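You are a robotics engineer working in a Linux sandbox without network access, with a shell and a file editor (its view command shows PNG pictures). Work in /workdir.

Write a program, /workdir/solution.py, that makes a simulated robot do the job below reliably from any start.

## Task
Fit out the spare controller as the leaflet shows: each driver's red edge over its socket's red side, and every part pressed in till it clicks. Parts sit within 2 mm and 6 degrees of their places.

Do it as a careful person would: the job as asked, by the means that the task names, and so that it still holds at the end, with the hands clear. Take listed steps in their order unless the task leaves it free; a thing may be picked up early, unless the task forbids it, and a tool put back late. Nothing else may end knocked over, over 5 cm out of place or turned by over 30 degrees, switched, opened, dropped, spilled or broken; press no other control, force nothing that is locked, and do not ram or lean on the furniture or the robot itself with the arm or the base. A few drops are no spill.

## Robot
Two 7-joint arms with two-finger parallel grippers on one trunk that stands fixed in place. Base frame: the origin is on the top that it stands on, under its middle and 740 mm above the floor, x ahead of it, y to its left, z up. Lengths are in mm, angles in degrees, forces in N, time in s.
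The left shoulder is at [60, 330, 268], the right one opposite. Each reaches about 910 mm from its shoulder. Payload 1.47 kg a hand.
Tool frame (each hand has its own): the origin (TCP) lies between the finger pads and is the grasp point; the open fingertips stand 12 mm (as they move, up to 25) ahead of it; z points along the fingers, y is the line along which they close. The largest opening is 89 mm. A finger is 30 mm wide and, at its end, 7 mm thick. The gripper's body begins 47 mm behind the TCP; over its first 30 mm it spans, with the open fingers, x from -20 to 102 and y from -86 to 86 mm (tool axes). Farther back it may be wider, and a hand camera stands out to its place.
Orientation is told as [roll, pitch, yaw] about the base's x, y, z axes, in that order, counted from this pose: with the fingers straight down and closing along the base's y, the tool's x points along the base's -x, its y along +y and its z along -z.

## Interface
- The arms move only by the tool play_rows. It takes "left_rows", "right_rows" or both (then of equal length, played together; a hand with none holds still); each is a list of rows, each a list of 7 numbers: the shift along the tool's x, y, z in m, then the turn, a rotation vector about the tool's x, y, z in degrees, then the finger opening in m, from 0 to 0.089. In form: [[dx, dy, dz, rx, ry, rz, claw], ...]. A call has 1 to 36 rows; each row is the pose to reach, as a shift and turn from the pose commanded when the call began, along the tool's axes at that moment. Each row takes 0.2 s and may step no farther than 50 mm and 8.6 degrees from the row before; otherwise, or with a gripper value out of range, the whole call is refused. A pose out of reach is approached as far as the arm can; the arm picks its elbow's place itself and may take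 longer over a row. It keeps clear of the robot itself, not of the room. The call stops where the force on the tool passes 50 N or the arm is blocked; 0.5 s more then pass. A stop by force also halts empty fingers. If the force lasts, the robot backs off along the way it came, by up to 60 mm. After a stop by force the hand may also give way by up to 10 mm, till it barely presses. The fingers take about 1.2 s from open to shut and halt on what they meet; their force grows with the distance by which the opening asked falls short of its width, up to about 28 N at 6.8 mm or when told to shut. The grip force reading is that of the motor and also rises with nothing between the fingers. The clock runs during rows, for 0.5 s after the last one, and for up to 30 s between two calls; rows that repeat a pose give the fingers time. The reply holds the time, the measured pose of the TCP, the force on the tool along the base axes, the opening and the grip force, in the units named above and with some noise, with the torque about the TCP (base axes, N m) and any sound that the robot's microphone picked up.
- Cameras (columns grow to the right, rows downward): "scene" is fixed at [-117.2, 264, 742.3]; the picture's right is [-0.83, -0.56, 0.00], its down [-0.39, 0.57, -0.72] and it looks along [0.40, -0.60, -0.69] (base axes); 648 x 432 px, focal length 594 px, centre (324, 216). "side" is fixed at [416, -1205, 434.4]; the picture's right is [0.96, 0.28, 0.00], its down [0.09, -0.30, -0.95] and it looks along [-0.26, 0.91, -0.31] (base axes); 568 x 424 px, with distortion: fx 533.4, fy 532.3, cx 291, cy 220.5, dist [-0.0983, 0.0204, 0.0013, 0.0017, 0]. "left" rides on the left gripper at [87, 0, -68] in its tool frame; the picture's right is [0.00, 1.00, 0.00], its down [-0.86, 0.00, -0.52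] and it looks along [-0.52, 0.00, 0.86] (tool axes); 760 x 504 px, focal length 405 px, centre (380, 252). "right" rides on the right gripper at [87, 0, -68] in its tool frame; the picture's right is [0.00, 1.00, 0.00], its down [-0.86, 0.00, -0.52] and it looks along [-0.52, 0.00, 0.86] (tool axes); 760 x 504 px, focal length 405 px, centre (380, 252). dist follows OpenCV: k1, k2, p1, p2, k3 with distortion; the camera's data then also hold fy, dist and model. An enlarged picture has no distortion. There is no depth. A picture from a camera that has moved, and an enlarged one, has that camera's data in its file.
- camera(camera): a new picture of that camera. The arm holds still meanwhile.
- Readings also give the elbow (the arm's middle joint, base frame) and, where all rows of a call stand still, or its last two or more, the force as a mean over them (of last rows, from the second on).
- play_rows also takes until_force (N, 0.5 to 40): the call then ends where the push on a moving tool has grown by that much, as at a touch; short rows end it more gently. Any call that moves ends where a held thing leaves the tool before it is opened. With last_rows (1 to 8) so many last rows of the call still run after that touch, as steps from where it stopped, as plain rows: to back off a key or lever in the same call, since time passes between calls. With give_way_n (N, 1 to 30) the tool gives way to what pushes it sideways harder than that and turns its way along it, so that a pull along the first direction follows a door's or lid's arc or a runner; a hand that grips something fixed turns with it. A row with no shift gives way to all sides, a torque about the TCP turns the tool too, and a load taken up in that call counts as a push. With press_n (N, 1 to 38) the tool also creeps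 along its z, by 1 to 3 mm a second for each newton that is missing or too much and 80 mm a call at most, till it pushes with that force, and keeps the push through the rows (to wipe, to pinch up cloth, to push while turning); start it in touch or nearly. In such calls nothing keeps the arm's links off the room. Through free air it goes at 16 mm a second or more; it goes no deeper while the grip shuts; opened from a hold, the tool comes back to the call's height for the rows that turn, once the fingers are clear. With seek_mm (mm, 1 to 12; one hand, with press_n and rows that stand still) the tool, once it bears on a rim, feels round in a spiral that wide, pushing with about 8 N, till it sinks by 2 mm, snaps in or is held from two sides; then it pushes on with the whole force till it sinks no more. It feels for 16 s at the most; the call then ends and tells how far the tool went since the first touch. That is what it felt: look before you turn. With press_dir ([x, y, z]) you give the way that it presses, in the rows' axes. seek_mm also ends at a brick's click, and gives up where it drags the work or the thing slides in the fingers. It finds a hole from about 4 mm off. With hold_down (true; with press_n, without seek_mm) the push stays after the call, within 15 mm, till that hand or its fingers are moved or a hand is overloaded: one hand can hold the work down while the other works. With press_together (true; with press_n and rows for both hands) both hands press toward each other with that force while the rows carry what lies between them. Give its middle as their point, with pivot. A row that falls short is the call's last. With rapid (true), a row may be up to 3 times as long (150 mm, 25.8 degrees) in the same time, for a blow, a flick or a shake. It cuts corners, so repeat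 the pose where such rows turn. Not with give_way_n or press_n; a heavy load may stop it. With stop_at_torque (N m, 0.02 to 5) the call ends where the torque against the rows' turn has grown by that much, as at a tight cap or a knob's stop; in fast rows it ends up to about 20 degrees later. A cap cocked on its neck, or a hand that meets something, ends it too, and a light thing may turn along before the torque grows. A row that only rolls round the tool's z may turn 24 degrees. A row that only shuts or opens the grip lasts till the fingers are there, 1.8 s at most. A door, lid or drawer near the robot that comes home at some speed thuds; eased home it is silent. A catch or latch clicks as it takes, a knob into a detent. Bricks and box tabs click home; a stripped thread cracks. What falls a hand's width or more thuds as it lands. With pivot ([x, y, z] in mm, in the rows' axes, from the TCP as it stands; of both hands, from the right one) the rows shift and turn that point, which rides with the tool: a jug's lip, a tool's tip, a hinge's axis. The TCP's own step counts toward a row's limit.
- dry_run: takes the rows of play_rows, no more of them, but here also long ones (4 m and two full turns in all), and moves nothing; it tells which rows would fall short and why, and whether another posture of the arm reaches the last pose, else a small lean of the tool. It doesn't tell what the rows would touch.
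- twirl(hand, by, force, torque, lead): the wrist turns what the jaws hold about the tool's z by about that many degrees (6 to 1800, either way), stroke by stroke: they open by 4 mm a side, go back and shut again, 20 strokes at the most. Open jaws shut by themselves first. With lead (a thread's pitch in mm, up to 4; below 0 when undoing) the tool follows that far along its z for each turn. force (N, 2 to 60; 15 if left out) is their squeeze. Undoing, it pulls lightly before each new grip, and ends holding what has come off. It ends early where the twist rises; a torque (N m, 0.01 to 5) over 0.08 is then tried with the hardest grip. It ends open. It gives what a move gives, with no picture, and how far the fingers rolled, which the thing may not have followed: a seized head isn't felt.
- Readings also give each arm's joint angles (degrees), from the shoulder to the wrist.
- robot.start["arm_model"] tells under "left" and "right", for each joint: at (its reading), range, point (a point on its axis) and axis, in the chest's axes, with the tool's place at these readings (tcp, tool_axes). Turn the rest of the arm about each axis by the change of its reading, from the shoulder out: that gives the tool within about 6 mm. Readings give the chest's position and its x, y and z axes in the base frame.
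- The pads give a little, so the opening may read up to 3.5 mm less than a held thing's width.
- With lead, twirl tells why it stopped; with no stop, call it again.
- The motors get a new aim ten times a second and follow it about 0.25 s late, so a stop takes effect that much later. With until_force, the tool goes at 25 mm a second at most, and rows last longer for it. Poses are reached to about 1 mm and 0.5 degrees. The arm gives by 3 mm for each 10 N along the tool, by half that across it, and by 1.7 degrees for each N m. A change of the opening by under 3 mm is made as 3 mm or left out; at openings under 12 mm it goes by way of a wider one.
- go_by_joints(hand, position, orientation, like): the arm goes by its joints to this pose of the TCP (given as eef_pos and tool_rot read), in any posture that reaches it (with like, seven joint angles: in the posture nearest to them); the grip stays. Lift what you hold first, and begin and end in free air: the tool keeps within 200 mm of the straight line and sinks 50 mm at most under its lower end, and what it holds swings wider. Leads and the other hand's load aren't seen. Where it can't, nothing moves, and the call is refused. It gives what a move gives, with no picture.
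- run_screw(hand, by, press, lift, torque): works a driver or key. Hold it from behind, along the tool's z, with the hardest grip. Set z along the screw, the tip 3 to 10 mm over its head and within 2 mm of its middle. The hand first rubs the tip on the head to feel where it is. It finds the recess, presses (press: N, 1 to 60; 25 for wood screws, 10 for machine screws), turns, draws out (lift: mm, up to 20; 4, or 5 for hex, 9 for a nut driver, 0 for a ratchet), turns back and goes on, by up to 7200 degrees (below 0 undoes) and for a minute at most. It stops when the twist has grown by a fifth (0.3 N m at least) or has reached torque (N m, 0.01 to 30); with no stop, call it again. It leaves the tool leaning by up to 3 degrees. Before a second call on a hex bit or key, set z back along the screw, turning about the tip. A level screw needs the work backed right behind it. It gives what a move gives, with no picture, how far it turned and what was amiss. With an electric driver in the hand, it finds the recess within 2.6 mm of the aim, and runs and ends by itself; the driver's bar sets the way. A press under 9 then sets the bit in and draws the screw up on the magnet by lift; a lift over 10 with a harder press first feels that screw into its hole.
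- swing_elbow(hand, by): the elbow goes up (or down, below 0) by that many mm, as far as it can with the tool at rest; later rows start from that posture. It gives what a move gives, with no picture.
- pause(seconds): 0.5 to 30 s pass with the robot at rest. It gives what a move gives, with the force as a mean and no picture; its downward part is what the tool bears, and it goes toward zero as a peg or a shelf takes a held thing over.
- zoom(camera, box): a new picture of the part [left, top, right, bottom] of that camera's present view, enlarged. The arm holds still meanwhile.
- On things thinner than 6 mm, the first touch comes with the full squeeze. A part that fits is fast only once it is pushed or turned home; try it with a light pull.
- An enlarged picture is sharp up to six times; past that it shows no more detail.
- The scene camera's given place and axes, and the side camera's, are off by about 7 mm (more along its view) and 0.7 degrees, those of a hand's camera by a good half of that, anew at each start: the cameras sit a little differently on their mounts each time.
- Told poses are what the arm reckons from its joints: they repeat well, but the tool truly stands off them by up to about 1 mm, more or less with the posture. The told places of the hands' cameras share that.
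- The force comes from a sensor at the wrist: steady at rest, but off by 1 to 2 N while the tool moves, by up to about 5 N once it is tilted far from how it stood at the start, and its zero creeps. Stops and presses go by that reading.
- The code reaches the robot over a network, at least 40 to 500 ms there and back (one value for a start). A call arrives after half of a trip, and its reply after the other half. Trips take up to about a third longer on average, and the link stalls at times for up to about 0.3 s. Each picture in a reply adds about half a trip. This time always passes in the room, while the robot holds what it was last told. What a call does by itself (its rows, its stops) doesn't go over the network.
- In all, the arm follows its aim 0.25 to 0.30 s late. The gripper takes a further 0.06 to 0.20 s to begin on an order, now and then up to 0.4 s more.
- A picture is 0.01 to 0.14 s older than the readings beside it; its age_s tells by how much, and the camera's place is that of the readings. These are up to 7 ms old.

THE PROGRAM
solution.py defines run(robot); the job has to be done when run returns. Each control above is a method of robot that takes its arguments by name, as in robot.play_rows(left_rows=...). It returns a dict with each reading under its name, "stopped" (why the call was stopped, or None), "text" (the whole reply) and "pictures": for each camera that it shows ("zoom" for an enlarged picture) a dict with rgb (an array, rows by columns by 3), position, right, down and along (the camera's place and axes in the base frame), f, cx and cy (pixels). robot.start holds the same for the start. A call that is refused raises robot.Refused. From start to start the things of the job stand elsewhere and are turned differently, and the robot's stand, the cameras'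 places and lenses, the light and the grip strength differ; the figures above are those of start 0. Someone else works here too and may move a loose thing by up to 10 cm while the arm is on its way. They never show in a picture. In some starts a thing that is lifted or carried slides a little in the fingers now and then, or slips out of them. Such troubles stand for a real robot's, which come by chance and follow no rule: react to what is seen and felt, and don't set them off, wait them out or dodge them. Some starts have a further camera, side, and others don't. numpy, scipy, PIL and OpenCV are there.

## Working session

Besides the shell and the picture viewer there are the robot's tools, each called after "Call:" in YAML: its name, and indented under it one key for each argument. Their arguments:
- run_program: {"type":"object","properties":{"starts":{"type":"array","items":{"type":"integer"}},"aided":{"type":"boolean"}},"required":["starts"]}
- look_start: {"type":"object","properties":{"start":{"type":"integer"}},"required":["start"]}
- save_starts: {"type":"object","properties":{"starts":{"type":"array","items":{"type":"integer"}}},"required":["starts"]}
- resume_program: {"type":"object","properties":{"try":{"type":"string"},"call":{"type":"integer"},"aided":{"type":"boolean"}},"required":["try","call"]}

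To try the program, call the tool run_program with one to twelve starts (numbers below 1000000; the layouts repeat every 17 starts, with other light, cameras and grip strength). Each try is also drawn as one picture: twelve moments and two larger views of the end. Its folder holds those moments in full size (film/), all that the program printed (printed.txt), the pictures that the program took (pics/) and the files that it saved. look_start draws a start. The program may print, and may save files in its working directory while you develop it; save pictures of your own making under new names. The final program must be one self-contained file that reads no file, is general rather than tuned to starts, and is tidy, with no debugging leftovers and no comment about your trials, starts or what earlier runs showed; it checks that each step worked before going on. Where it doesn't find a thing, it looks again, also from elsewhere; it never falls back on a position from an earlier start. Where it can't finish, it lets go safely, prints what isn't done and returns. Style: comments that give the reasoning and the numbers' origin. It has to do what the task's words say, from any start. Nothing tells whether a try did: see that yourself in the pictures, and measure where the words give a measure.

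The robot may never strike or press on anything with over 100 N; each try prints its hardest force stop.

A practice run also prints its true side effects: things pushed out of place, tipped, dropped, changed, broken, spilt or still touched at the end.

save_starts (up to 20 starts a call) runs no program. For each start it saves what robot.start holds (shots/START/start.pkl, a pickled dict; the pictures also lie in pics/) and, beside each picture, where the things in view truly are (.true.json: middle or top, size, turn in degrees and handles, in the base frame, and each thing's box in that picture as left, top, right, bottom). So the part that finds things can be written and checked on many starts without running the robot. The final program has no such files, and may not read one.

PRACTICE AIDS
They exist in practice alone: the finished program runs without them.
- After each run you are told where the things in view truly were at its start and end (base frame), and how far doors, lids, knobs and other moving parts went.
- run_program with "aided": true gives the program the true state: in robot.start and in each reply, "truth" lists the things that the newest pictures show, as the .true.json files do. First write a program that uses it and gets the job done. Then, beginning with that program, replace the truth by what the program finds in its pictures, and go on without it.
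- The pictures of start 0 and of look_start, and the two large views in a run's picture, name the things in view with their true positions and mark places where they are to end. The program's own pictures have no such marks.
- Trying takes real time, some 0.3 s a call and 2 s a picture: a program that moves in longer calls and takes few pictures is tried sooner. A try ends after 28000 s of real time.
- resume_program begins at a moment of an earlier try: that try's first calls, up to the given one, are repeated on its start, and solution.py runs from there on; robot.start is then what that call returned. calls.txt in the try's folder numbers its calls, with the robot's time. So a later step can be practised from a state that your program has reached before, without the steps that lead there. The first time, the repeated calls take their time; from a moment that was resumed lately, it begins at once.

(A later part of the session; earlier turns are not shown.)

```bash
cd /workdir && cat src/70_job.py
```

```text
# ---------------------------------------------------------------- the job

SURE = 0.5  # right fits find 0.6 to 0.9 of the edges that they expect, wrong ones less than 0.4
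LOOK_RISE = 33.0  # from this far above a grip, the camera sees the whole part in front of the fingers
TABLE_END = -325.0  # along the y of the board, which is screwed down
# Where parts may be put down, in the board's frame. The arm leans far enough for a turn only at y < -535.
END_SPOTS = [(x, y, 0) for y in range(-285, -130, 15) for x in range(-75, 76, 15)]
SIDE_SPOTS = [(x, y, 0) for x in (80, 100) for y in range(-75, 51, 25)]


class Job:
    def __init__(self, robot):
        self.hand = Hand(robot)
        self.parts = [Part(*step) for step in LEAFLET]
        self.board = None
        self.white = None  # the table's colour
        self.carried = None  # the part in the fingers
        self.held = None  # its pose in the tool frame

    def goal(self, part):
        return self.board @ part.seat

    def things(self, but=None):
        """Shapes and poses of the parts at rest."""
        return [(part.shape, self.goal(part) if part.home else part.place)
                for part in self.parts if part is not but and (part.home or part.place is not None)]

    def scenery(self, but):
        """All that is known to stand on the table, but for one part."""
        stand = [(PEDESTAL, part.stand) for part in self.parts if part.stand is not None]
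        return [(BOARD, self.board), (TRAY, self.board), *stand, *self.things(but)]

    def on_table(self, point):
        return apply(inverse(self.board), point)[1] > TABLE_END + 5 and np.linalg.norm((point - COLUMN)[:2]) > 85

    # Looking

    def look_out(self, lookout):
        self.hand.travel([lookout])
        self.hand.jaws(0)  # shut fingers hide only the robot's own foot
        return self.hand.look()

    def find_board(self):
        hand = self.hand
        hand.take_posture(FLIPPED_LEFT)
        hand.jaws(89)
        for lookout in LOOKOUTS:
            hand.travel([lookout])
            if hand.calibrate():
                break
        for lookout in LOOKOUTS:
            view = self.look_out(lookout)
            self.white = table_colour(view)
            for guesses in board_guesses(view, self.white):
                board, score = self.identify(BOARD, guesses, 12, 3.0, tilt=1.0)
                if score > SURE:
                    self.board = hand.level(board)
                    return
        raise Trouble("the board is not found")

    def survey(self):
        """Find anew all the parts that should still stand as laid out, from as many lookouts as it takes."""
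        loose = [part for part in self.parts if not part.home and part.astray is None]
        for part in loose:
            part.place = None
        for lookout in LOOKOUTS:
            view = self.look_out(lookout)
            # Parts rich in edges come first: a plain fuse half fits a driver of its colour.
            for kind in sorted(dict.fromkeys(part.kind for part in loose), key=lambda kind: -len(kind.shape.points)):
                self.search(view, kind, [part for part in loose if part.kind is kind and part.place is None])
            if all(part.place is not None for part in loose):
                return

    def search(self, view, kind, wanted):
        """Give the wanted parts the places that fit best."""
        taken, fits = [] if kind is BRIDGE else [(BOARD, self.board), *self.things()], []
        for guesses in part_guesses(view, self.white, kind):
            if sum(score > 0.65 for score, _ in fits) >= len(wanted):
                break
            if self.on_table(guesses[0][:3, 3]) and not any(covers(*thing, guesses[0][:3, 3], 3) for thing in taken):
                place, score = self.identify(kind.loose, guesses, 10, kind.depth)
                if score > SURE + 0.3 * wanted[0].missed_at(place[:3, 3], 6):
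                    fits.append((score, place))
                    taken.append((kind.shape, place))
        for part, (_, place) in zip(wanted, sorted(fits, key=lambda fit: -fit[0])):
            self.note_upright(part, place, kind.level)
            part.stand = part.place if kind.loose is not kind.shape else None

    def note_upright(self, part, place, level):
        """Either way round fits a part with two like ends; take the way that needs the lesser turn."""
        yaw = yaw_of(self.board) + wrap(yaw_of(place) - yaw_of(self.board), part.kind.period)
        part.place = pose([*place[:2, 3], level], turn(z=yaw))

    def identify(self, shape, guesses, radius, depth, tilt=0.3):
        """Pose and support of an upright thing near the guesses, from an enlarged picture."""
        view = self.hand.zoom(apply(guesses[0], shape.corners), radius + 6)
        return locate(view, shape, guesses, radius, [3, 3, depth, tilt, tilt, 6], around=[self.hand.fingers()])

    def examine(self, part, spot):
        """Look for the part, any way up, round a spot."""
        kind = part.kind
        spot = np.array([*spot[:2], 22 if kind is BRIDGE else 12])  # about the height of its middle
        place, score = find_lying(self.hand.look_round(spot, kind is BRIDGE), self.white, kind, spot, self.scenery(part))
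        if score > SURE:
            part.place, part.astray = place, apply(place, kind.shape.middle)
            if place[2, 2] > np.cos(np.radians(6)):
                levels = [level for level in (kind.legs, kind.level) if abs(level - place[2, 3]) < 2]
                self.note_upright(part, place, [*levels, place[2, 3]][0])

    def hunt(self, part):
        """Examine each patch of the part's colour that no known thing explains, the likeliest first."""
        kind = part.kind
        last = (self.goal(part)[:3, 3] if part.astray is None else part.astray)[:2]
        for lookout in LOOKOUTS:
            view = self.look_out(lookout)
            spots = stray_spots(view, self.white, kind, [self.hand.fingers(), *self.scenery(part)])
            spots = [spot for spot in spots if self.on_table(spot) and not part.missed_at(spot, 10)]
            for spot in sorted(spots, key=lambda spot: np.linalg.norm(spot[:2] - last))[:3]:
                part.misses.append(spot)
                self.examine(part, spot)
                if part.place is not None:
                    return

    def find(self, part):
        if part.place is None and part.astray is None:
            self.survey()
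        if part.place is None and part.astray is not None:
            self.examine(part, part.astray)
        if part.place is None:
            self.hunt(part)
            part.misses = []
        if part.place is None:
            raise Trouble("it is not found")

    def measure(self, part, radius):
        """Fit the held part and the board in one picture, so that the camera's errors drop out between them."""
        hand = self.hand
        place = hand.pose @ self.held
        view = hand.zoom(np.r_[apply(place, part.shape.corners), apply(self.goal(part), part.shape.corners)], 14)
        place, score = find_held(view, part.shape, place, hand.fingers(), radius)
        if score < SURE:
            raise Trouble("it is not seen in the fingers")
        self.sight_board(view, [(part.shape, place)])
        self.held = inverse(hand.pose) @ place
        return view

    def sight_board(self, view, around):
        board, score = locate(view, BOARD, [self.board], 4, [2, 2, 2, 0.3, 0.3, 0.5],
                              around=[*around, self.hand.fingers(), *self.things()])
        if score < SURE:
            raise Trouble("the board is not seen")
        self.board = board

    def standing(self, part):
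        """How high the part stands above its seat, seen from close by; None if it isn't in its holes."""
        goal = self.goal(part)
        view = self.hand.zoom(apply(goal, part.shape.corners), 16)
        self.sight_board(view, [(part.shape, goal)])
        goal, around = self.goal(part), [(BOARD, self.board), self.hand.fingers(), *self.things()]
        fits = [refine([view], part.shape, goal @ pose([0, 0, rise]), [0.15, 0.15, 2, 0.5, 0.5, 0.5], around=around,
                       steps=(0.6, 0.4, 0.3)) for rise in np.arange(0, part.kind.legs)]
        scores = [support([view], part.shape, place, around) for place in fits]
        return (inverse(goal) @ fits[np.argmax(scores)])[2, 3] if max(scores) > SURE else None

    # Taking and putting down

    def pick(self, part, goal):
        """Take an upright part in a grip, and with the arm in a posture, that can also bring it to `goal`."""
        hand, kind = self.hand, part.kind
        seen, part.place = part.place, None
        part.failures += 1
        hand.jaws(kind.width + 14)
        # Next to the robot's column the wrist has to lean away from it. The way is tried with some room to spare.
        grips = [kind.grip(lean) for lean in (0, 10, 20)]
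        way = [shifted(seen, [0, 0, LOOK_RISE]), seen @ nudge([-4, 0, -2, 0, 0, 4]), seen @ nudge([-4, 0, -2, 0, 0, -4]),
               raised(seen, CLEAR_LEVEL), raised(goal, CLEAR_LEVEL), shifted(goal, [-2, 0, -8])]
        grip = grips[hand.travel(*[[place @ grip for place in way] for grip in grips])]
        guesses = [seen @ pose(rotation=turn(z=end + off)) for end in range(0, kind.period, 180) for off in (0, -4, 4)]
        place, score = self.identify(kind.loose, guesses, 9, kind.depth)
        if score < SURE:
            part.misses.append(seen[:3, 3])
            raise Trouble("it is no longer where it was seen")
        if gap(place, seen)[1] > 90:
            self.note_upright(part, place, seen[2, 3])
            raise Trouble("its red edge is on the other side")
        place = pose(place[:3, 3], turn(z=yaw_of(place)))
        hand.move(shifted(place @ grip, [0, 0, LOOK_RISE - 5]))
        self.take(part, place, place @ grip, (kind.width - 2, kind.width + 2))

    def take(self, part, place, tool, widths, sound=0.0):
        """Lower the open fingers round the part, shut them and lift it.

        A grip close to the ground goes up to `sound` mm deeper than planned, to feel where that is."""
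        hand = self.hand
        part.place = None
        if not hand.move(shifted(tool, [0, 0, -sound]), stride=1.5 if sound else 5, until_force=3 if sound else 5):
            if not sound or hand.pose[2, 3] > tool[2, 3] + 3.5:
                raise Trouble("the fingers met something on their way down")
            hand.move(shifted(hand.aim, [0, 0, hand.pose[2, 3] - hand.aim[2, 3] + 0.6]))
        hand.jaws(0)
        if not widths[0] < hand.width < widths[1]:
            raise Trouble("the fingers did not close on it")
        # The pads have centred and squared it; its height and its place along them are as seen.
        strayed = (inverse(hand.pose) @ place - inverse(tool) @ place)[:3, 3] * [1, 0, 1]
        self.carried, self.held = part, squared(part.shape, shifted(inverse(tool) @ place, strayed))
        hand.holding, hand.load = hand.width + 1, apply(self.held, part.shape.corners)
        part.failures, part.firm = 0, False
        hand.move(shifted(hand.aim, [0, 0, 12]), stride=3)

    def let_go(self):
        hand = self.hand
        self.carried.astray, self.carried = apply(hand.pose @ self.held, self.carried.shape.middle), None
        hand.play([between(hand.aim, hand.pose, 0.8)])  # take off the load first
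        hand.jaws(hand.width + 9)
        hand.move(shifted(hand.aim, [0, 0, LOOK_RISE]), stride=10)

    def berths(self, part, rotation, near):
        """Poses on free pieces of the table for a part turned so, nearest first, with room for its next grip."""
        kind, relief = part.kind, Relief(self.scenery(part))
        square = square_rests(kind, pose(rotation=rotation), self.board)[0]
        place, later = (resting(kind.shape, way) for way in (rotation, square))
        lying = square[2, 2] < 0.7
        tool, width = grip_from_side(kind, later) if lying else (later @ kind.grip(), kind.width)
        points, hand = apply(place, kind.shape.points), apply(tool, hand_points(width + 26))
        spots = apply(self.board, END_SPOTS + ([] if lying else SIDE_SPOTS)) * [1, 1, 0]
        for spot in sorted(spots, key=lambda spot: np.linalg.norm(spot[:2] - near[:2])):
            if ((spot[1] < -535 or not lying) and apply(inverse(self.board), points + spot)[:, 1].min() > TABLE_END + 12
                    and relief.apart(points + spot) > (12 if kind is BRIDGE else 22) and relief.room(hand + spot) > 1):
                yield shifted(place, spot)

    def put_down(self, part, rotations):
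        """Lower the held part onto a free piece of the table, turned in the first of these ways that is in reach."""
        hand, relief = self.hand, Relief(self.scenery(part))
        near, opened = apply(hand.pose @ self.held, part.shape.middle), hand_points(hand.width + 9)
        tools = []
        for rotation in rotations:
            options = [place @ inverse(self.held) for place in self.berths(part, rotation, near)]
            # Leaning fingers may reach the table before the part does.
            options = [shifted(tool, [0, 0, max(0, -apply(tool, opened)[:, 2].min())]) for tool in options]
            tools += [tool for tool in options if relief.room(apply(tool, opened)) > 1][:9:4]
        if not tools:
            raise Trouble("there is no room to put it down")
        hand.travel(*[[shifted(tool, [0, 0, rise]) for rise in (10, -4)] for tool in tools])
        hand.move(shifted(hand.aim, [0, 0, -18]), stride=1.2, until_force=3)
        place = hand.pose @ self.held
        self.let_go()
        if place[2, 2] > 0.9 and part.kind.stands:
            self.note_upright(part, place, part.kind.legs)

    # Righting a fallen part

    def handy(self, part):
        """Whether the part stands upright, facing roughly as it will on the board, with room for the usual grip."""
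        place, kind = part.place, part.kind
        hand = apply(place @ kind.grip(), hand_points(kind.width + 14))
        return (place[2, 2] > 0.999 and abs(wrap(yaw_of(place) - yaw_of(self.board))) < 60 and part.failures < 2
                and Relief(self.scenery(part)).room(hand) > 0)

    def turnable(self, part):
        """Whether the part lies at the table's end, facing the right way, with room for a grip from the side."""
        place, kind = part.place, part.kind
        x, y, _ = apply(place, kind.shape.middle)
        rest = square_rests(kind, place, self.board)[0]
        skew = turn_of(place[:3, :3] @ rest.T)
        if rest[2, 2] > 0.7 or abs(skew[2]) > 12 or np.linalg.norm(skew[:2]) > 20 or not (175 < x < 380 and y < -525):
            return False
        tool, width = grip_from_side(kind, place)
        return (apply(place, kind.shape.points)[:, 2].min() < 2
                and Relief(self.scenery(part)).room(apply(tool, hand_points(width + 14))) > 0)

    def in_holes(self, part):
        off = inverse(self.goal(part)) @ part.place
        return (np.linalg.norm(off[:2, 3]) < 2.5 and off[2, 3] < part.kind.legs - 1 and off[2, 2] > 0.985
                and abs(wrap(yaw_of(off), part.kind.period)) < 8)

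    def fetch(self, part):
        """Take the part from above as it lies, and put it down facing the way that its next step needs."""
        hand, place, relief = self.hand, part.place, Relief(self.scenery(part))
        grips = grips_from_above(part.shape, place, relief)
        rests = square_rests(part.kind, place, self.board)
        berths = [berth for rest in rests for berth in itertools.islice(self.berths(part, rest, part.astray), 1)]
        part.place = None
        if not grips or not berths:
            raise Trouble("the fingers find no room round it")
        # Best is a grip that can also put it down as wanted; else it is put down as it lies, and turned at a second go.
        plans = [(tool, opening, [raised(way @ inverse(place) @ tool, 90) for way in ways])
                 for some in (grips[:4], grips[4:]) for ways in (*[[place, berth] for berth in berths], [])
                 for tool, opening in some]
        if part.astray[1] < -525:
            self.face_end(part.astray)
        tool, opening, _ = plans[hand.travel(*[[shifted(tool, [0, 0, 45]), shifted(tool, [0, 0, -2]), *later]
                                               for tool, _, later in plans])]
        hand.jaws(opening)
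        self.take(part, place, tool, (3, opening - 1), sound=0.7)
        lying = (hand.pose @ self.held)[:3, :3]
        halfway = between(pose(rotation=lying), pose(rotation=rests[0]), 0.5)[:3, :3]
        self.put_down(part, [*rests, halfway, lying])

    def face_end(self, spot):
        """Bring the arm into the posture in which it works at the table's end."""
        over = upright(*spot[:2], 200, 260)
        self.hand.take_posture(PLAIN)
        self.hand.swing(over, SIDEWAYS)

    def turn_up(self, part):
        """Give the part a quarter turn. Standing, it is put down for the usual grip; a fuse can't stand, and stays held."""
        hand, kind, place = self.hand, part.kind, part.place
        if place[2, 0] < -0.7 and kind.period == 180:
            place = place @ pose(rotation=turn(z=180))  # its x then points to the camera, as in the usual grip
        tool, width = grip_from_side(kind, place)
        part.place = None
        self.face_end(part.astray)
        hand.jaws(width + 14)
        hand.travel([shifted(tool, [0, 0, 45]), shifted(tool, [0, 0, -2])])
        self.take(part, place, tool, (width - 3, width + 3), sound=1.5 if tool[2, 3] < 25 else 0.0)
        tilt = np.degrees(np.arccos(place[2, 2]))
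        turned = turn(*-tool[:3, 1] * (90 if tilt > 135 else min(tilt, MOST_TURN))) @ (tool @ self.held)[:3, :3]
        if tilt > 135:
            self.put_down(part, [turned])
        elif kind.stands:
            off = wrap(yaw_of(self.board) - yaw_of(turned), kind.period)
            self.put_down(part, [turn(z=off) @ turned, turned])

    def bring_up(self, part):
        """Get the part ready for the usual grip, or into the fingers, or find it in its holes."""
        for _ in range(8):
            self.find(part)
            if self.in_holes(part) or self.handy(part):
                return
            if part.astray is None:  # seen only from afar so far
                part.astray, part.place = part.place[:3, 3], None
            elif self.turnable(part):
                self.turn_up(part)
            else:
                self.fetch(part)
            if self.hand.holding:
                return
        raise Trouble("it can't be stood up")

    def make_way(self):
        """A bridge that stands over the board, or has fallen, is in the way of the other parts."""
        bridge = self.parts[-1]
        if bridge.astray is not None and (bridge.place is None or bridge.place[2, 2] < 0.999):
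            self.bring_up(bridge)
        seats = [part.seat[:3, 3] + [x, 0, 0] for part in self.parts[:-1] if not part.home for x in (-10, 10)]
        if bridge.place is not None and covers(bridge.shape, bridge.place, apply(self.board, seats), 18):
            self.bring_up(bridge)
            self.pick(bridge, bridge.place)
            self.put_down(bridge, [turn(z=yaw_of(self.board))])

    # Inserting

    def carry_to(self, place):
        """The tool's pose that brings the held part's origin to that of `place`, without turning the tool."""
        return pose(place[:3, 3] - self.hand.pose[:3, :3] @ self.held[:3, 3], self.hand.aim[:3, :3])

    def offset(self, part):
        return inverse(self.goal(part)) @ self.hand.pose @ self.held

    def hover(self, part):
        """Hold the part square to the board, its legs 12 mm over their holes."""
        hand = self.hand
        above = pose([0, 0, part.kind.legs + 12])
        for _ in range(3):
            self.measure(part, 4)
            if np.linalg.norm(turn_of(self.offset(part)) * [1, 1, 2 if part.kind is BRIDGE else 1]) < 0.8:
                return
            hand.move(self.goal(part) @ above @ inverse(self.held), stride=10)

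    def feel(self, part):
        """Rest the legs on the rim of their holes and look.

        A picture tells where along a ray the part is only roughly, but the touch gives its height exactly."""
        hand, kind = self.hand, part.kind
        down, zero = -self.board[:3, 2], hand.force
        hand.move(self.carry_to(self.goal(part) @ pose([0, kind.aside, kind.legs + 5])), stride=10)
        if hand.move(self.carry_to(self.goal(part) @ pose([0, kind.aside, kind.legs - 6])), stride=1.2, until_force=3):
            raise Trouble("its legs did not meet the socket")
        hand.push(down, 0.8, 2.5, zero)
        view = self.measure(part, 1)
        place = hand.pose @ self.held
        ray = place[:3, 3] - view.eye
        excess = self.offset(part)[2, 3] - kind.legs
        if abs(excess) > 4:
            raise Trouble("it met something other than its socket")
        self.held = inverse(hand.pose) @ shifted(place, ray * excess / (ray @ down))

    def enter(self, part, shift):
        """Lower the legs into their holes and push as hard as the grip allows. Tells whether they went in.

        Legs that found the holes' mouths sink over 1 mm under 7 N; on the rim they don't sink at all."""
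        hand, legs = self.hand, part.kind.legs
        down, clicks = -self.board[:3, 2], hand.clicks
        hand.move(shifted(hand.aim, -4 * down))
        hand.move(self.carry_to(self.goal(part) @ pose([shift, 0, legs + 2.5])))
        zero = hand.force
        hand.move(self.carry_to(self.goal(part) @ pose([shift, 0, 1.5])), stride=1, until_force=5)
        # Parts begin to slide between the pads at about 23 N; tight slots yield to less while the part is rocked.
        for force, rock in ((6, 0), (13, 0), (17, 0.7), (20, 0.7), (20, 1.0), (20, 1.0), (20, 1.3), (20, 1.3), (20, 1.3)):
            depth = legs - self.offset(part)[2, 3]
            if force > 6 and depth < 0.6:
                return False
            if rock and depth < 3.2:
                hand.rock(rock)
            if hand.clicks == clicks:
                hand.push(down, 1.2, force, zero)
            if hand.clicks > clicks:
                hand.play([shifted(hand.aim, 1.5 * down)] * 2)  # the click comes just before the seat
                return True
        rise = self.standing(part) or self.offset(part)[2, 3]  # only a picture tells a slide in the fingers
        return rise < legs - 2.3  # with less in its holes, a part falls over when let go

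    def insert(self, part):
        """Bring the held part into its holes, and let go once it stands in them."""
        hand, kind = self.hand, part.kind
        hand.travel([self.goal(part) @ pose([0, 0, rise]) @ inverse(self.held) for rise in (kind.legs + 12, -3)])
        clicks = hand.clicks
        for shift in (0, 0, 0.7, -0.7, 1.4, -1.4, 2.1, -2.1):  # x, across the camera's view, is the least sure
            self.hover(part)
            self.feel(part)
            if self.enter(part, shift):
                part.firm = hand.clicks > clicks
                return self.let_go()
            self.back_off(12)
        raise Trouble("its legs do not go in")

    def back_off(self, by):
        hand = self.hand
        hand.move(shifted(hand.aim, hand.pose[:3, 3] - hand.aim[:3, 3] + [0, 0, by]), stride=5)

    def press(self, part):
        """Push on the part's top with shut fingertips; a catch takes 35 N at the most."""
        hand, kind = self.hand, part.kind
        over = self.goal(part) @ upright(0, 0, kind.top + fingertips(0))
        down = -self.board[:3, 2]
        hand.jaws(0)
        hand.travel([shifted(over, -10 * down), shifted(over, 8 * down)])
        zero = hand.force
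        hand.move(shifted(over, 4 * down), stride=1.5, until_force=4)
        hand.push(down, 1.5, 38, zero)
        if hand.force[2] - zero[2] < 30:
            hand.play([shifted(hand.aim, 1.5 * down)] * 2)  # the click comes just before the seat
        part.firm = True
        hand.move(shifted(over, -12 * down), stride=6)
        hand.move(shifted(self.goal(part) @ kind.grip(), -LOOK_RISE * down))

    def send_home(self, part):
        """Press till the part has clicked or borne the full force, and a picture shows it on its seat."""
        for _ in range(4):
            rise = self.standing(part)
            if rise is None:
                raise Trouble("it is not seen in its holes")
            if rise < 0.7 and part.firm:
                part.home = True
                return
            self.press(part)
        raise Trouble("it does not go home")

    # The whole job

    def fit(self, part):
        hand = self.hand
        if self.board is None:
            self.find_board()
        self.find(part)
        if part.kind is not BRIDGE:
            self.make_way()
        self.bring_up(part)
        if not hand.holding and self.in_holes(part):
            rise, part.place = (inverse(self.goal(part)) @ part.place)[2, 3], None
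            part.home = part.firm and rise < 1
            self.press(part)
        else:
            if not hand.holding:
                self.pick(part, self.goal(part))
            try:
                self.insert(part)
            except Trouble:
                if not hand.holding:
                    raise
                self.back_off(25)  # a second go in the same grip costs less than a new grip
                self.insert(part)
        if not part.home:
            self.send_home(part)

    def regain(self):
        """After a trouble, get the hand clear and empty."""
        hand, part = self.hand, self.carried
        if hand.holding:
            self.back_off(25)
            place = hand.pose @ self.held
            return self.put_down(part, [*square_rests(part.kind, place, self.board), place[:3, :3]])
        if part is not None:
            part.astray, self.carried = hand.pose[:3, 3], None
        hand.jaws(min(max(hand.width + 5, hand.opening), 89))
        self.back_off(25)

    def abandon(self):
        """Lower what can't be put down properly onto whatever is under it."""
        if not self.hand.holding:
            return self.regain()
        self.hand.move(shifted(self.hand.aim, [0, 0, -self.hand.aim[2, 3]]), stride=3, until_force=3)
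        self.let_go()

    def attempt(self, what, step, *arguments):
        """Tells whether a step ran through."""
        try:
            step(*arguments)
        except (Trouble, self.hand.robot.Refused) as trouble:
            print(f"{what}: {trouble}")
            return False
        return True

    def run(self):
        for part in self.parts:
            for _ in range(10):
                if self.attempt(part.name, self.fit, part):
                    break
                for way_out in (self.regain, self.abandon, self.abandon):
                    if self.attempt(part.name, way_out):
                        break
            if not part.home:
                break  # the leaflet's order allows no later step
        self.attempt("drawing back", self.hand.retire)


def run(robot):
    job = Job(robot)
    job.run()
    left = [part.name for part in job.parts if not part.home]
    print("Not done: " + ", ".join(left) if left else "All ten parts are pressed home.")
```

```bash
cd /workdir && cat src/40_hand.py src/50_parts.py
```

```text
# ---------------------------------------------------------------- the hand

class Trouble(Exception):
    """A step did not work; the message says what was seen or felt."""


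def upright(x, y, z, yaw=180.0):
    """A tool pose with the fingers down. At a yaw of 180 the camera is on the side away from the robot's column."""
    return tool_pose([x, y, z], [0, 0, yaw])


COLUMN = np.array([60.0, -330.0, 0.0])  # the right arm's foot
HUB = upright(260, -330, 330)  # free air in front of the right shoulder, higher than the leaflet
CLEAR_LEVEL = 56.0  # 10 mm above the tallest thing in the way, the fitted relay; carried low, a part can't fall far
# Joint angles at the hub. With the wrist flipped the hand comes 100 mm nearer to the robot's column than without;
# the first flip serves best to the left of the column, its mirror image to the right.
FLIPPED_LEFT, FLIPPED_RIGHT = [66, -37, -35, 126, 159, -86, -142], [-66, -37, 35, 126, -159, -86, 142]
PLAIN = [0, -56, 0, 142, 0, 94, 0]
HAND_CORNERS = (102, 25, -47), (113, 25, -81), (20, 86, -47), (-20, 86, -47)  # camera and links, in the tool frame
UNFOLDED = tool_pose([492, -330, 554], [0, 55, 180]), [0, -40, 0, 125, 0, 40, 0]  # leads to each of the three


def fingertips(opening):
    """How far the tips stand ahead of the TCP: 55 mm links swing them from 12 (open) to 25 mm."""
    return np.sqrt(55.0 ** 2 - (opening / 2 - 9.0) ** 2) - 30.0


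def finger_shape(opening):
    """Pad, plate and rib of each finger, in the tool frame."""
    layers = (29.5, 0, 2.3, (-38.1, -1)), (30.5, 2.3, 7.2, (-39.1, -1.6)), (18, 7.2, 13.4, (-75, -12))
    return Shape([box("finger", width, outer - inner, fingertips(opening) + np.array(heights),
                      (0, side * (opening + inner + outer) / 2))
                  for side in (-1, 1) for width, inner, outer, heights in layers])


def hand_points(opening):
    """Points that fill the room the hand takes, the gap between the fingers included, in the tool frame."""
    tips, half = fingertips(opening), opening / 2
    blocks = (((-15.3, 15.3), half + 7.2, (tips - 12, tips), 2.5),  # fingertips
              ((-15.3, 15.3), half + 13.4, (tips - 39, tips - 12), 5),  # fingers with their ribs
              ((-20, 20), half + 41.5, (-77, tips - 39), 9),  # links
              ((20, 113), 25, (-95, -47), 9),  # camera
              ((-42, 42), 60, (-260, -77), 14))  # motor and wrist
    grids = [np.meshgrid(*[np.linspace(a, b, int((b - a) / step) + 2) for a, b in (x, (-y, y), z)])
             for x, y, z, step in blocks]
    return np.concatenate([np.reshape(grid, (3, -1)).T for grid in grids])


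def over_leaflet(place, load=np.empty((0, 3))):
    """The height of the TCP at which the hand and its load clear the leaflet by 10 mm.

    The leaflet stands behind the work, its foot at x = 414 at the nearest, and rises by 265 mm over 193."""
    corners = apply(place, np.r_[load, [[x, s * y, z] for x, y, z in HAND_CORNERS for s in (-1, 1)]])
    return place[2, 3] + ((corners[:, 0] - 414) * 265 / 193 - corners[:, 2]).max() + 10


def between(a, b, share):
    return pose(a[:3, 3] + share * (b[:3, 3] - a[:3, 3]), a[:3, :3] @ turn(*share * turn_of(inverse(a) @ b)))


def raised(place, level):
    return shifted(place, [0, 0, max(level - place[2, 3], 0)])


class Hand:
    """The right hand and its camera.

    Each arrival scatters by about 0.25 mm and 0.25 degrees round the commanded pose. So moves start from
    the commanded pose (`aim`); chasing the measured one (`pose`) would add one scatter to the next."""

    def __init__(self, robot):
        self.robot = robot
        self.clicks = 0
        self.release()
        self.read(robot.start)
        self.aim, self.opening = self.pose, min(self.width, 89.0)
        told = robot.start["pictures"]["right"]
        axes = Rotation.from_matrix(np.array([told["right"], told["down"], told["along"]]).T).as_matrix()
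        self.lens = View(told, pose(told["position"], axes))
        self.lens_on_tool = inverse(self.pose) @ self.lens.place

    def read(self, reply):
        self.pose = tool_pose(reply["right_eef_pos"], reply["right_tool_rot"])
        self.width = reply["right_width"]
        self.force = np.array(reply["right_contact_force"])
        self.clicks += any(word in str(reply.get("heard")) for word in ("snap", "click"))
        return reply

    # Moving

    def rows(self, places):
        offsets = [inverse(self.aim) @ place for place in places]
        return [[*map(float, o[:3, 3] / 1000), *map(float, turn_of(o)), self.opening / 1000] for o in offsets]

    def play(self, places, **options):
        reply = self.read(self.robot.play_rows(right_rows=self.rows(places), **options))
        if "out of reach" in reply["text"]:
            reply["stopped"], self.aim = "out of reach", self.pose
        elif "now the measured one" in str(reply["stopped"]):
            self.aim = self.pose
        elif reply["stopped"]:
            # The commanded pose stays on the rows' line, as far along as the tool got.
            line = [between(a, b, s) for a, b in zip([self.aim, *places], places) for s in np.linspace(0, 1, 11)]
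            self.aim = min(line, key=lambda place: sum(gap(place, self.pose)))
        else:
            self.aim = places[-1]
        return reply

    def move(self, *targets, stride=40.0, **options):
        """Along straight lines through the targets, `stride` mm a row. Tells whether it got there unstopped."""
        places = []
        for a, b in zip([self.aim, *targets], targets):
            distance, angle = gap(a, b)
            count = int(max(distance / stride, angle / 7.5)) + 1
            places += [between(a, b, step / count) for step in range(1, count + 1)]
        for first in range(0, len(places), 22):  # 22 rows turn by less than half a circle
            stopped = self.play(places[first:first + 22], **options)["stopped"]
            if stopped:
                break
        distance, angle = gap(self.aim, self.pose)
        self.aim = shifted(self.aim, (self.pose - self.aim)[:3, 3] * (1 if distance > 2.5 else 0.25))
        if angle > 0.6:
            self.aim = pose(self.aim[:3, 3], self.pose[:3, :3])
        self.check_hold()
        return not stopped

    def check_hold(self):
        if self.holding and self.width < self.holding - 4:
            self.release()
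            raise Trouble("it slipped out of the fingers")

    def release(self):
        """Note that the fingers are empty. `holding` is the width of what they hold, `load` its corners."""
        self.holding, self.load = 0.0, np.empty((0, 3))

    def safe_level(self, place):
        """The height of the TCP at which fingers and load, turned as in this pose, pass over everything."""
        hang = np.r_[30, -self.load @ place[2, :3]].max()
        return max(CLEAR_LEVEL + hang, over_leaflet(place, self.load))

    def push(self, way, step, limit, zero):
        """Press on along `way` till the force is `limit` N above `zero`, or something clicks.

        The arm gives 3 mm for each 10 N, so steps set the force more finely than a stop that comes 0.25 s late.
        Under load it also strays sideways; each step yields to most of that side force (1.5 mm for 10 N)."""
        clicks = self.clicks
        for _ in range(int((0.3 * limit + 8) / step)):
            load = self.force - zero
            if -load @ way >= limit or self.clicks > clicks:
                break
            self.play([shifted(self.aim, way * step + 0.1 * (load - way * (load @ way)))] * 2)

    def rock(self, radius):
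        """Circle once under load: that works legs down a hole's mouth, where friction would hold them."""
        self.play([shifted(self.aim, radius * turn(z=angle)[:, 0]) for angle in range(0, 420, 60)] + [self.aim] * 2)

    def jaws(self, opening):
        self.opening = float(opening)
        self.release()
        self.play([self.aim])

    def reaches(self, *places):
        try:
            return "every row is in reach" in self.robot.dry_run(right_rows=self.rows(places))["text"]
        except self.robot.Refused:
            return False

    def swing(self, place, joints):
        try:
            self.read(self.robot.go_by_joints(hand="right", position=place[:3, 3].tolist(),
                                              orientation=tool_rpy(place).tolist(), like=joints))
        except self.robot.Refused:
            return False
        self.aim = self.pose
        self.check_hold()
        return True

    def take_posture(self, joints):
        self.retire()
        if not self.swing(HUB, joints) and self.swing(*UNFOLDED):
            self.swing(HUB, joints)

    def travel(self, *choices):
        """Go up, across and down to the first pose of a choice, all of whose poses are in reach. Tells which.

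        Where none is, the arm tries again from the hub, in one posture after another."""
        flips = [FLIPPED_LEFT, FLIPPED_RIGHT][::1 if choices[0][0][1, 3] > HUB[1, 3] else -1]
        for posture in (None, *flips, PLAIN):
            if posture:
                self.take_posture(posture)
            for index, (goal, *later) in enumerate(choices):
                level = max(self.safe_level(self.aim), self.safe_level(goal), min(self.aim[2, 3], goal[2, 3]))
                route = raised(self.aim, level), raised(goal, level), raised(goal, over_leaflet(goal, self.load))
                if self.reaches(*route[:2], goal, *later):
                    arrived = self.move(*route, stride=20.0 if self.holding else 40.0)
                    if arrived and route[2][2, 3] > goal[2, 3]:
                        arrived = self.move(goal, stride=4, until_force=4)  # the leaflet may be in the way
                    if not arrived:
                        raise Trouble("the arm was stopped on its way")
                    return index
        raise Trouble("it is out of reach")

    def retire(self):
        self.move(raised(self.aim, self.safe_level(self.aim) + 20), pose(HUB[:3, 3], self.aim[:3, :3]))

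    # Looking

    def fingers(self):
        return finger_shape(self.width - (1.1 if self.holding else 0)), self.pose  # squeezed pads sink 0.55 mm each

    def look(self):
        picture = self.robot.camera(camera="right")["pictures"]["right"]
        return View(picture, self.pose @ self.lens_on_tool)

    def zoom(self, points, margin):
        """An enlarged picture that holds these points and so many mm around them."""
        self.lens.place = self.pose @ self.lens_on_tool
        pixels, room = self.lens.project(points), margin * self.lens.scale(points)[:, None]
        low, high = (pixels - room).min(0), (pixels + room).max(0)
        half = self.lens.size / 2 * np.clip(((high - low) / self.lens.size).max(), 1 / 6, 1)
        middle = np.clip((low + high) / 2, half, self.lens.size - half)
        reply = self.robot.zoom(camera="right", box=[float(v) for v in (*(middle - half), *(middle + half))])
        return View(reply["pictures"]["zoom"], self.lens.place)

    def look_round(self, spot, large):
        """Three enlarged pictures of a spot: from nearly above, and from either side."""
        azimuth = np.degrees(np.arctan2(*(spot - COLUMN)[1::-1]))
        frame = pose([*spot[:2], 0], turn(z=np.clip(azimuth, -70, 70)))
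        self.jaws(80)
        views = []
        # The camera stands 87 mm ahead of the TCP and looks back.
        for x, y, z in (((25, 0, 210), (35, 100, 210), (35, -100, 210)) if large else
                        ((-65, 0, 110), (-25, 85, 110), (-25, -85, 110))):
            places = [frame @ upright(x + farther, y, z) for farther in range(0, 126, 25)]
            self.travel(*[[raised(place, over_leaflet(place))] for place in places])
            views.append(self.zoom(np.array([spot]), 110 if large else 30))
        return views

    def calibrate(self):
        """The camera sits about 4 mm and 0.4 degrees off its told place. The open fingers in its picture show how."""
        view = self.look()
        shape, place = self.fingers()
        guesses = [shifted(place, view.place[:3, 2] * depth) for depth in range(-14, 15)]
        seen, score = locate(view, shape, guesses, 10, [4, 4, 4, 0.2, 0.2, 0.2], view.place[:3, :3])
        if score > 0.4:
            self.lens_on_tool = inverse(seen) @ view.place
        return score > 0.4

    def level(self, flat):
        """Take out the camera's tilt, given the seen pose of something that lies level. Tells its true pose."""
        tilt = np.cross(flat[:3, 2], [0, 0, 1])
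        about_tool = pose(self.pose[:3, 3], turn(*np.degrees(tilt))) @ pose(-self.pose[:3, 3])
        self.lens_on_tool = inverse(self.pose) @ about_tool @ self.pose @ self.lens_on_tool
        return about_tool @ flat


# ---------------------------------------------------------------- the parts and the leaflet

class Kind:
    """A kind of part, and how to handle it. Heights count from its origin.

    width  what the fingers close on, along its y
    bite   the fingertips' height in the grip; `back` shifts the grip along x, to let the camera see past the part
    aside  a shift along y that puts its legs on the rim of their holes
    level  its origin's height where it is laid out
    depth  how far a picture may overrule a known height: plain blocks look up to 2 mm nearer or farther than they are"""

    def __init__(self, name, boxes, paint, width, bite, aside, level, depth, back=0.0, period=180):
        self.name, self.shape, self.paint = name, Shape(boxes), paint
        self.width, self.bite, self.back, self.aside = width, bite, back, aside
        self.level, self.depth, self.period = level, depth, period
        # Blades stand in the slots of a stand, out of sight.
        self.loose = Shape([b for b in boxes if b[0][2] >= 0]) if depth < 1 else self.shape
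        self.shades = (paint, "glare") if paint == "black" else (paint,)  # black may mirror the light
        self.stands = "fuse" not in name  # on its own legs
        self.legs, self.top = -self.shape.low[:, 2].min(), self.shape.high[:, 2].max()

    def grip(self, lean=0.0):
        """The tool's pose in the part's frame; a leaning finger's low corner has to clear the part's own rim."""
        tips = pose([self.back, 0, self.bite + 11 * abs(np.sin(np.radians(lean)))], turn(y=lean))
        return tips @ upright(0, 0, fingertips(self.width))


def driver(paint):
    return Kind(paint + " driver", driver_boxes(paint), paint, 9.9, 6.0, 3.2, 10.0, 3.0, period=360)


def fuse(paint):
    return Kind(paint + " fuse", fuse_boxes(paint), paint, 19.2, 3.5, 3.3, 12.7, 0.3)


BOARD, TRAY, PEDESTAL = Shape(board_boxes()), Shape(tray_boxes()), Shape(pedestal_boxes())
BLUE_DRIVER, GOLD_DRIVER = driver("blue"), driver("gold")
RELAY = Kind("relay", relay_boxes(), "black", 22.0, 11.0, 2.5, 12.7, 0.3, back=-6.0)
BRIDGE = Kind("fan bridge", bridge_boxes(), "orange", 40.0, 27.0, 3.5, 7.0, 3.0)

# The leaflet's steps in their order: what goes where, in the board's frame.
LEAFLET = (
    (BLUE_DRIVER, "socket X", (0, 2 * SOCKET_PITCH, 0.2)),
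    (BLUE_DRIVER, "socket Y", (0, SOCKET_PITCH, 0.2)),
    (BLUE_DRIVER, "socket Z", (0, 0, 0.2)),
    (GOLD_DRIVER, "socket E1", (0, -SOCKET_PITCH, 0.2)),
    (GOLD_DRIVER, "socket E2", (0, -2 * SOCKET_PITCH, 0.2)),
    (fuse("red"), "the 10 A holder", (-56, 62, 0.5)),
    (fuse("blue"), "the 15 A holder", (-56, 24, 0.5)),
    (fuse("yellow"), "the 20 A holder", (-56, -14, 0.5)),
    (RELAY, "its socket", (-56, -54, 0.85)),
    (BRIDGE, "its posts", (0, 0, 1.0)),
)


class Part:
    def __init__(self, kind, where, seat):
        self.kind, self.shape = kind, kind.shape
        self.name, self.seat = f"{kind.name} in {where}", pose(seat)
        self.place = None  # its pose while it lies loose, if known
        self.astray = None  # once it has left its laid-out place: a point near which to look for it
        self.stand = None  # where it stood in the fuse stand
        self.misses = []  # points at which a close look did not find it
        self.failures = 0  # how often the usual grip has failed where it lies
        self.firm = False  # whether it has clicked or been pressed in its holes
        self.home = False

    def missed_at(self, point, within):
        return any(np.linalg.norm(point[:2] - miss[:2]) < within for miss in self.misses)
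```

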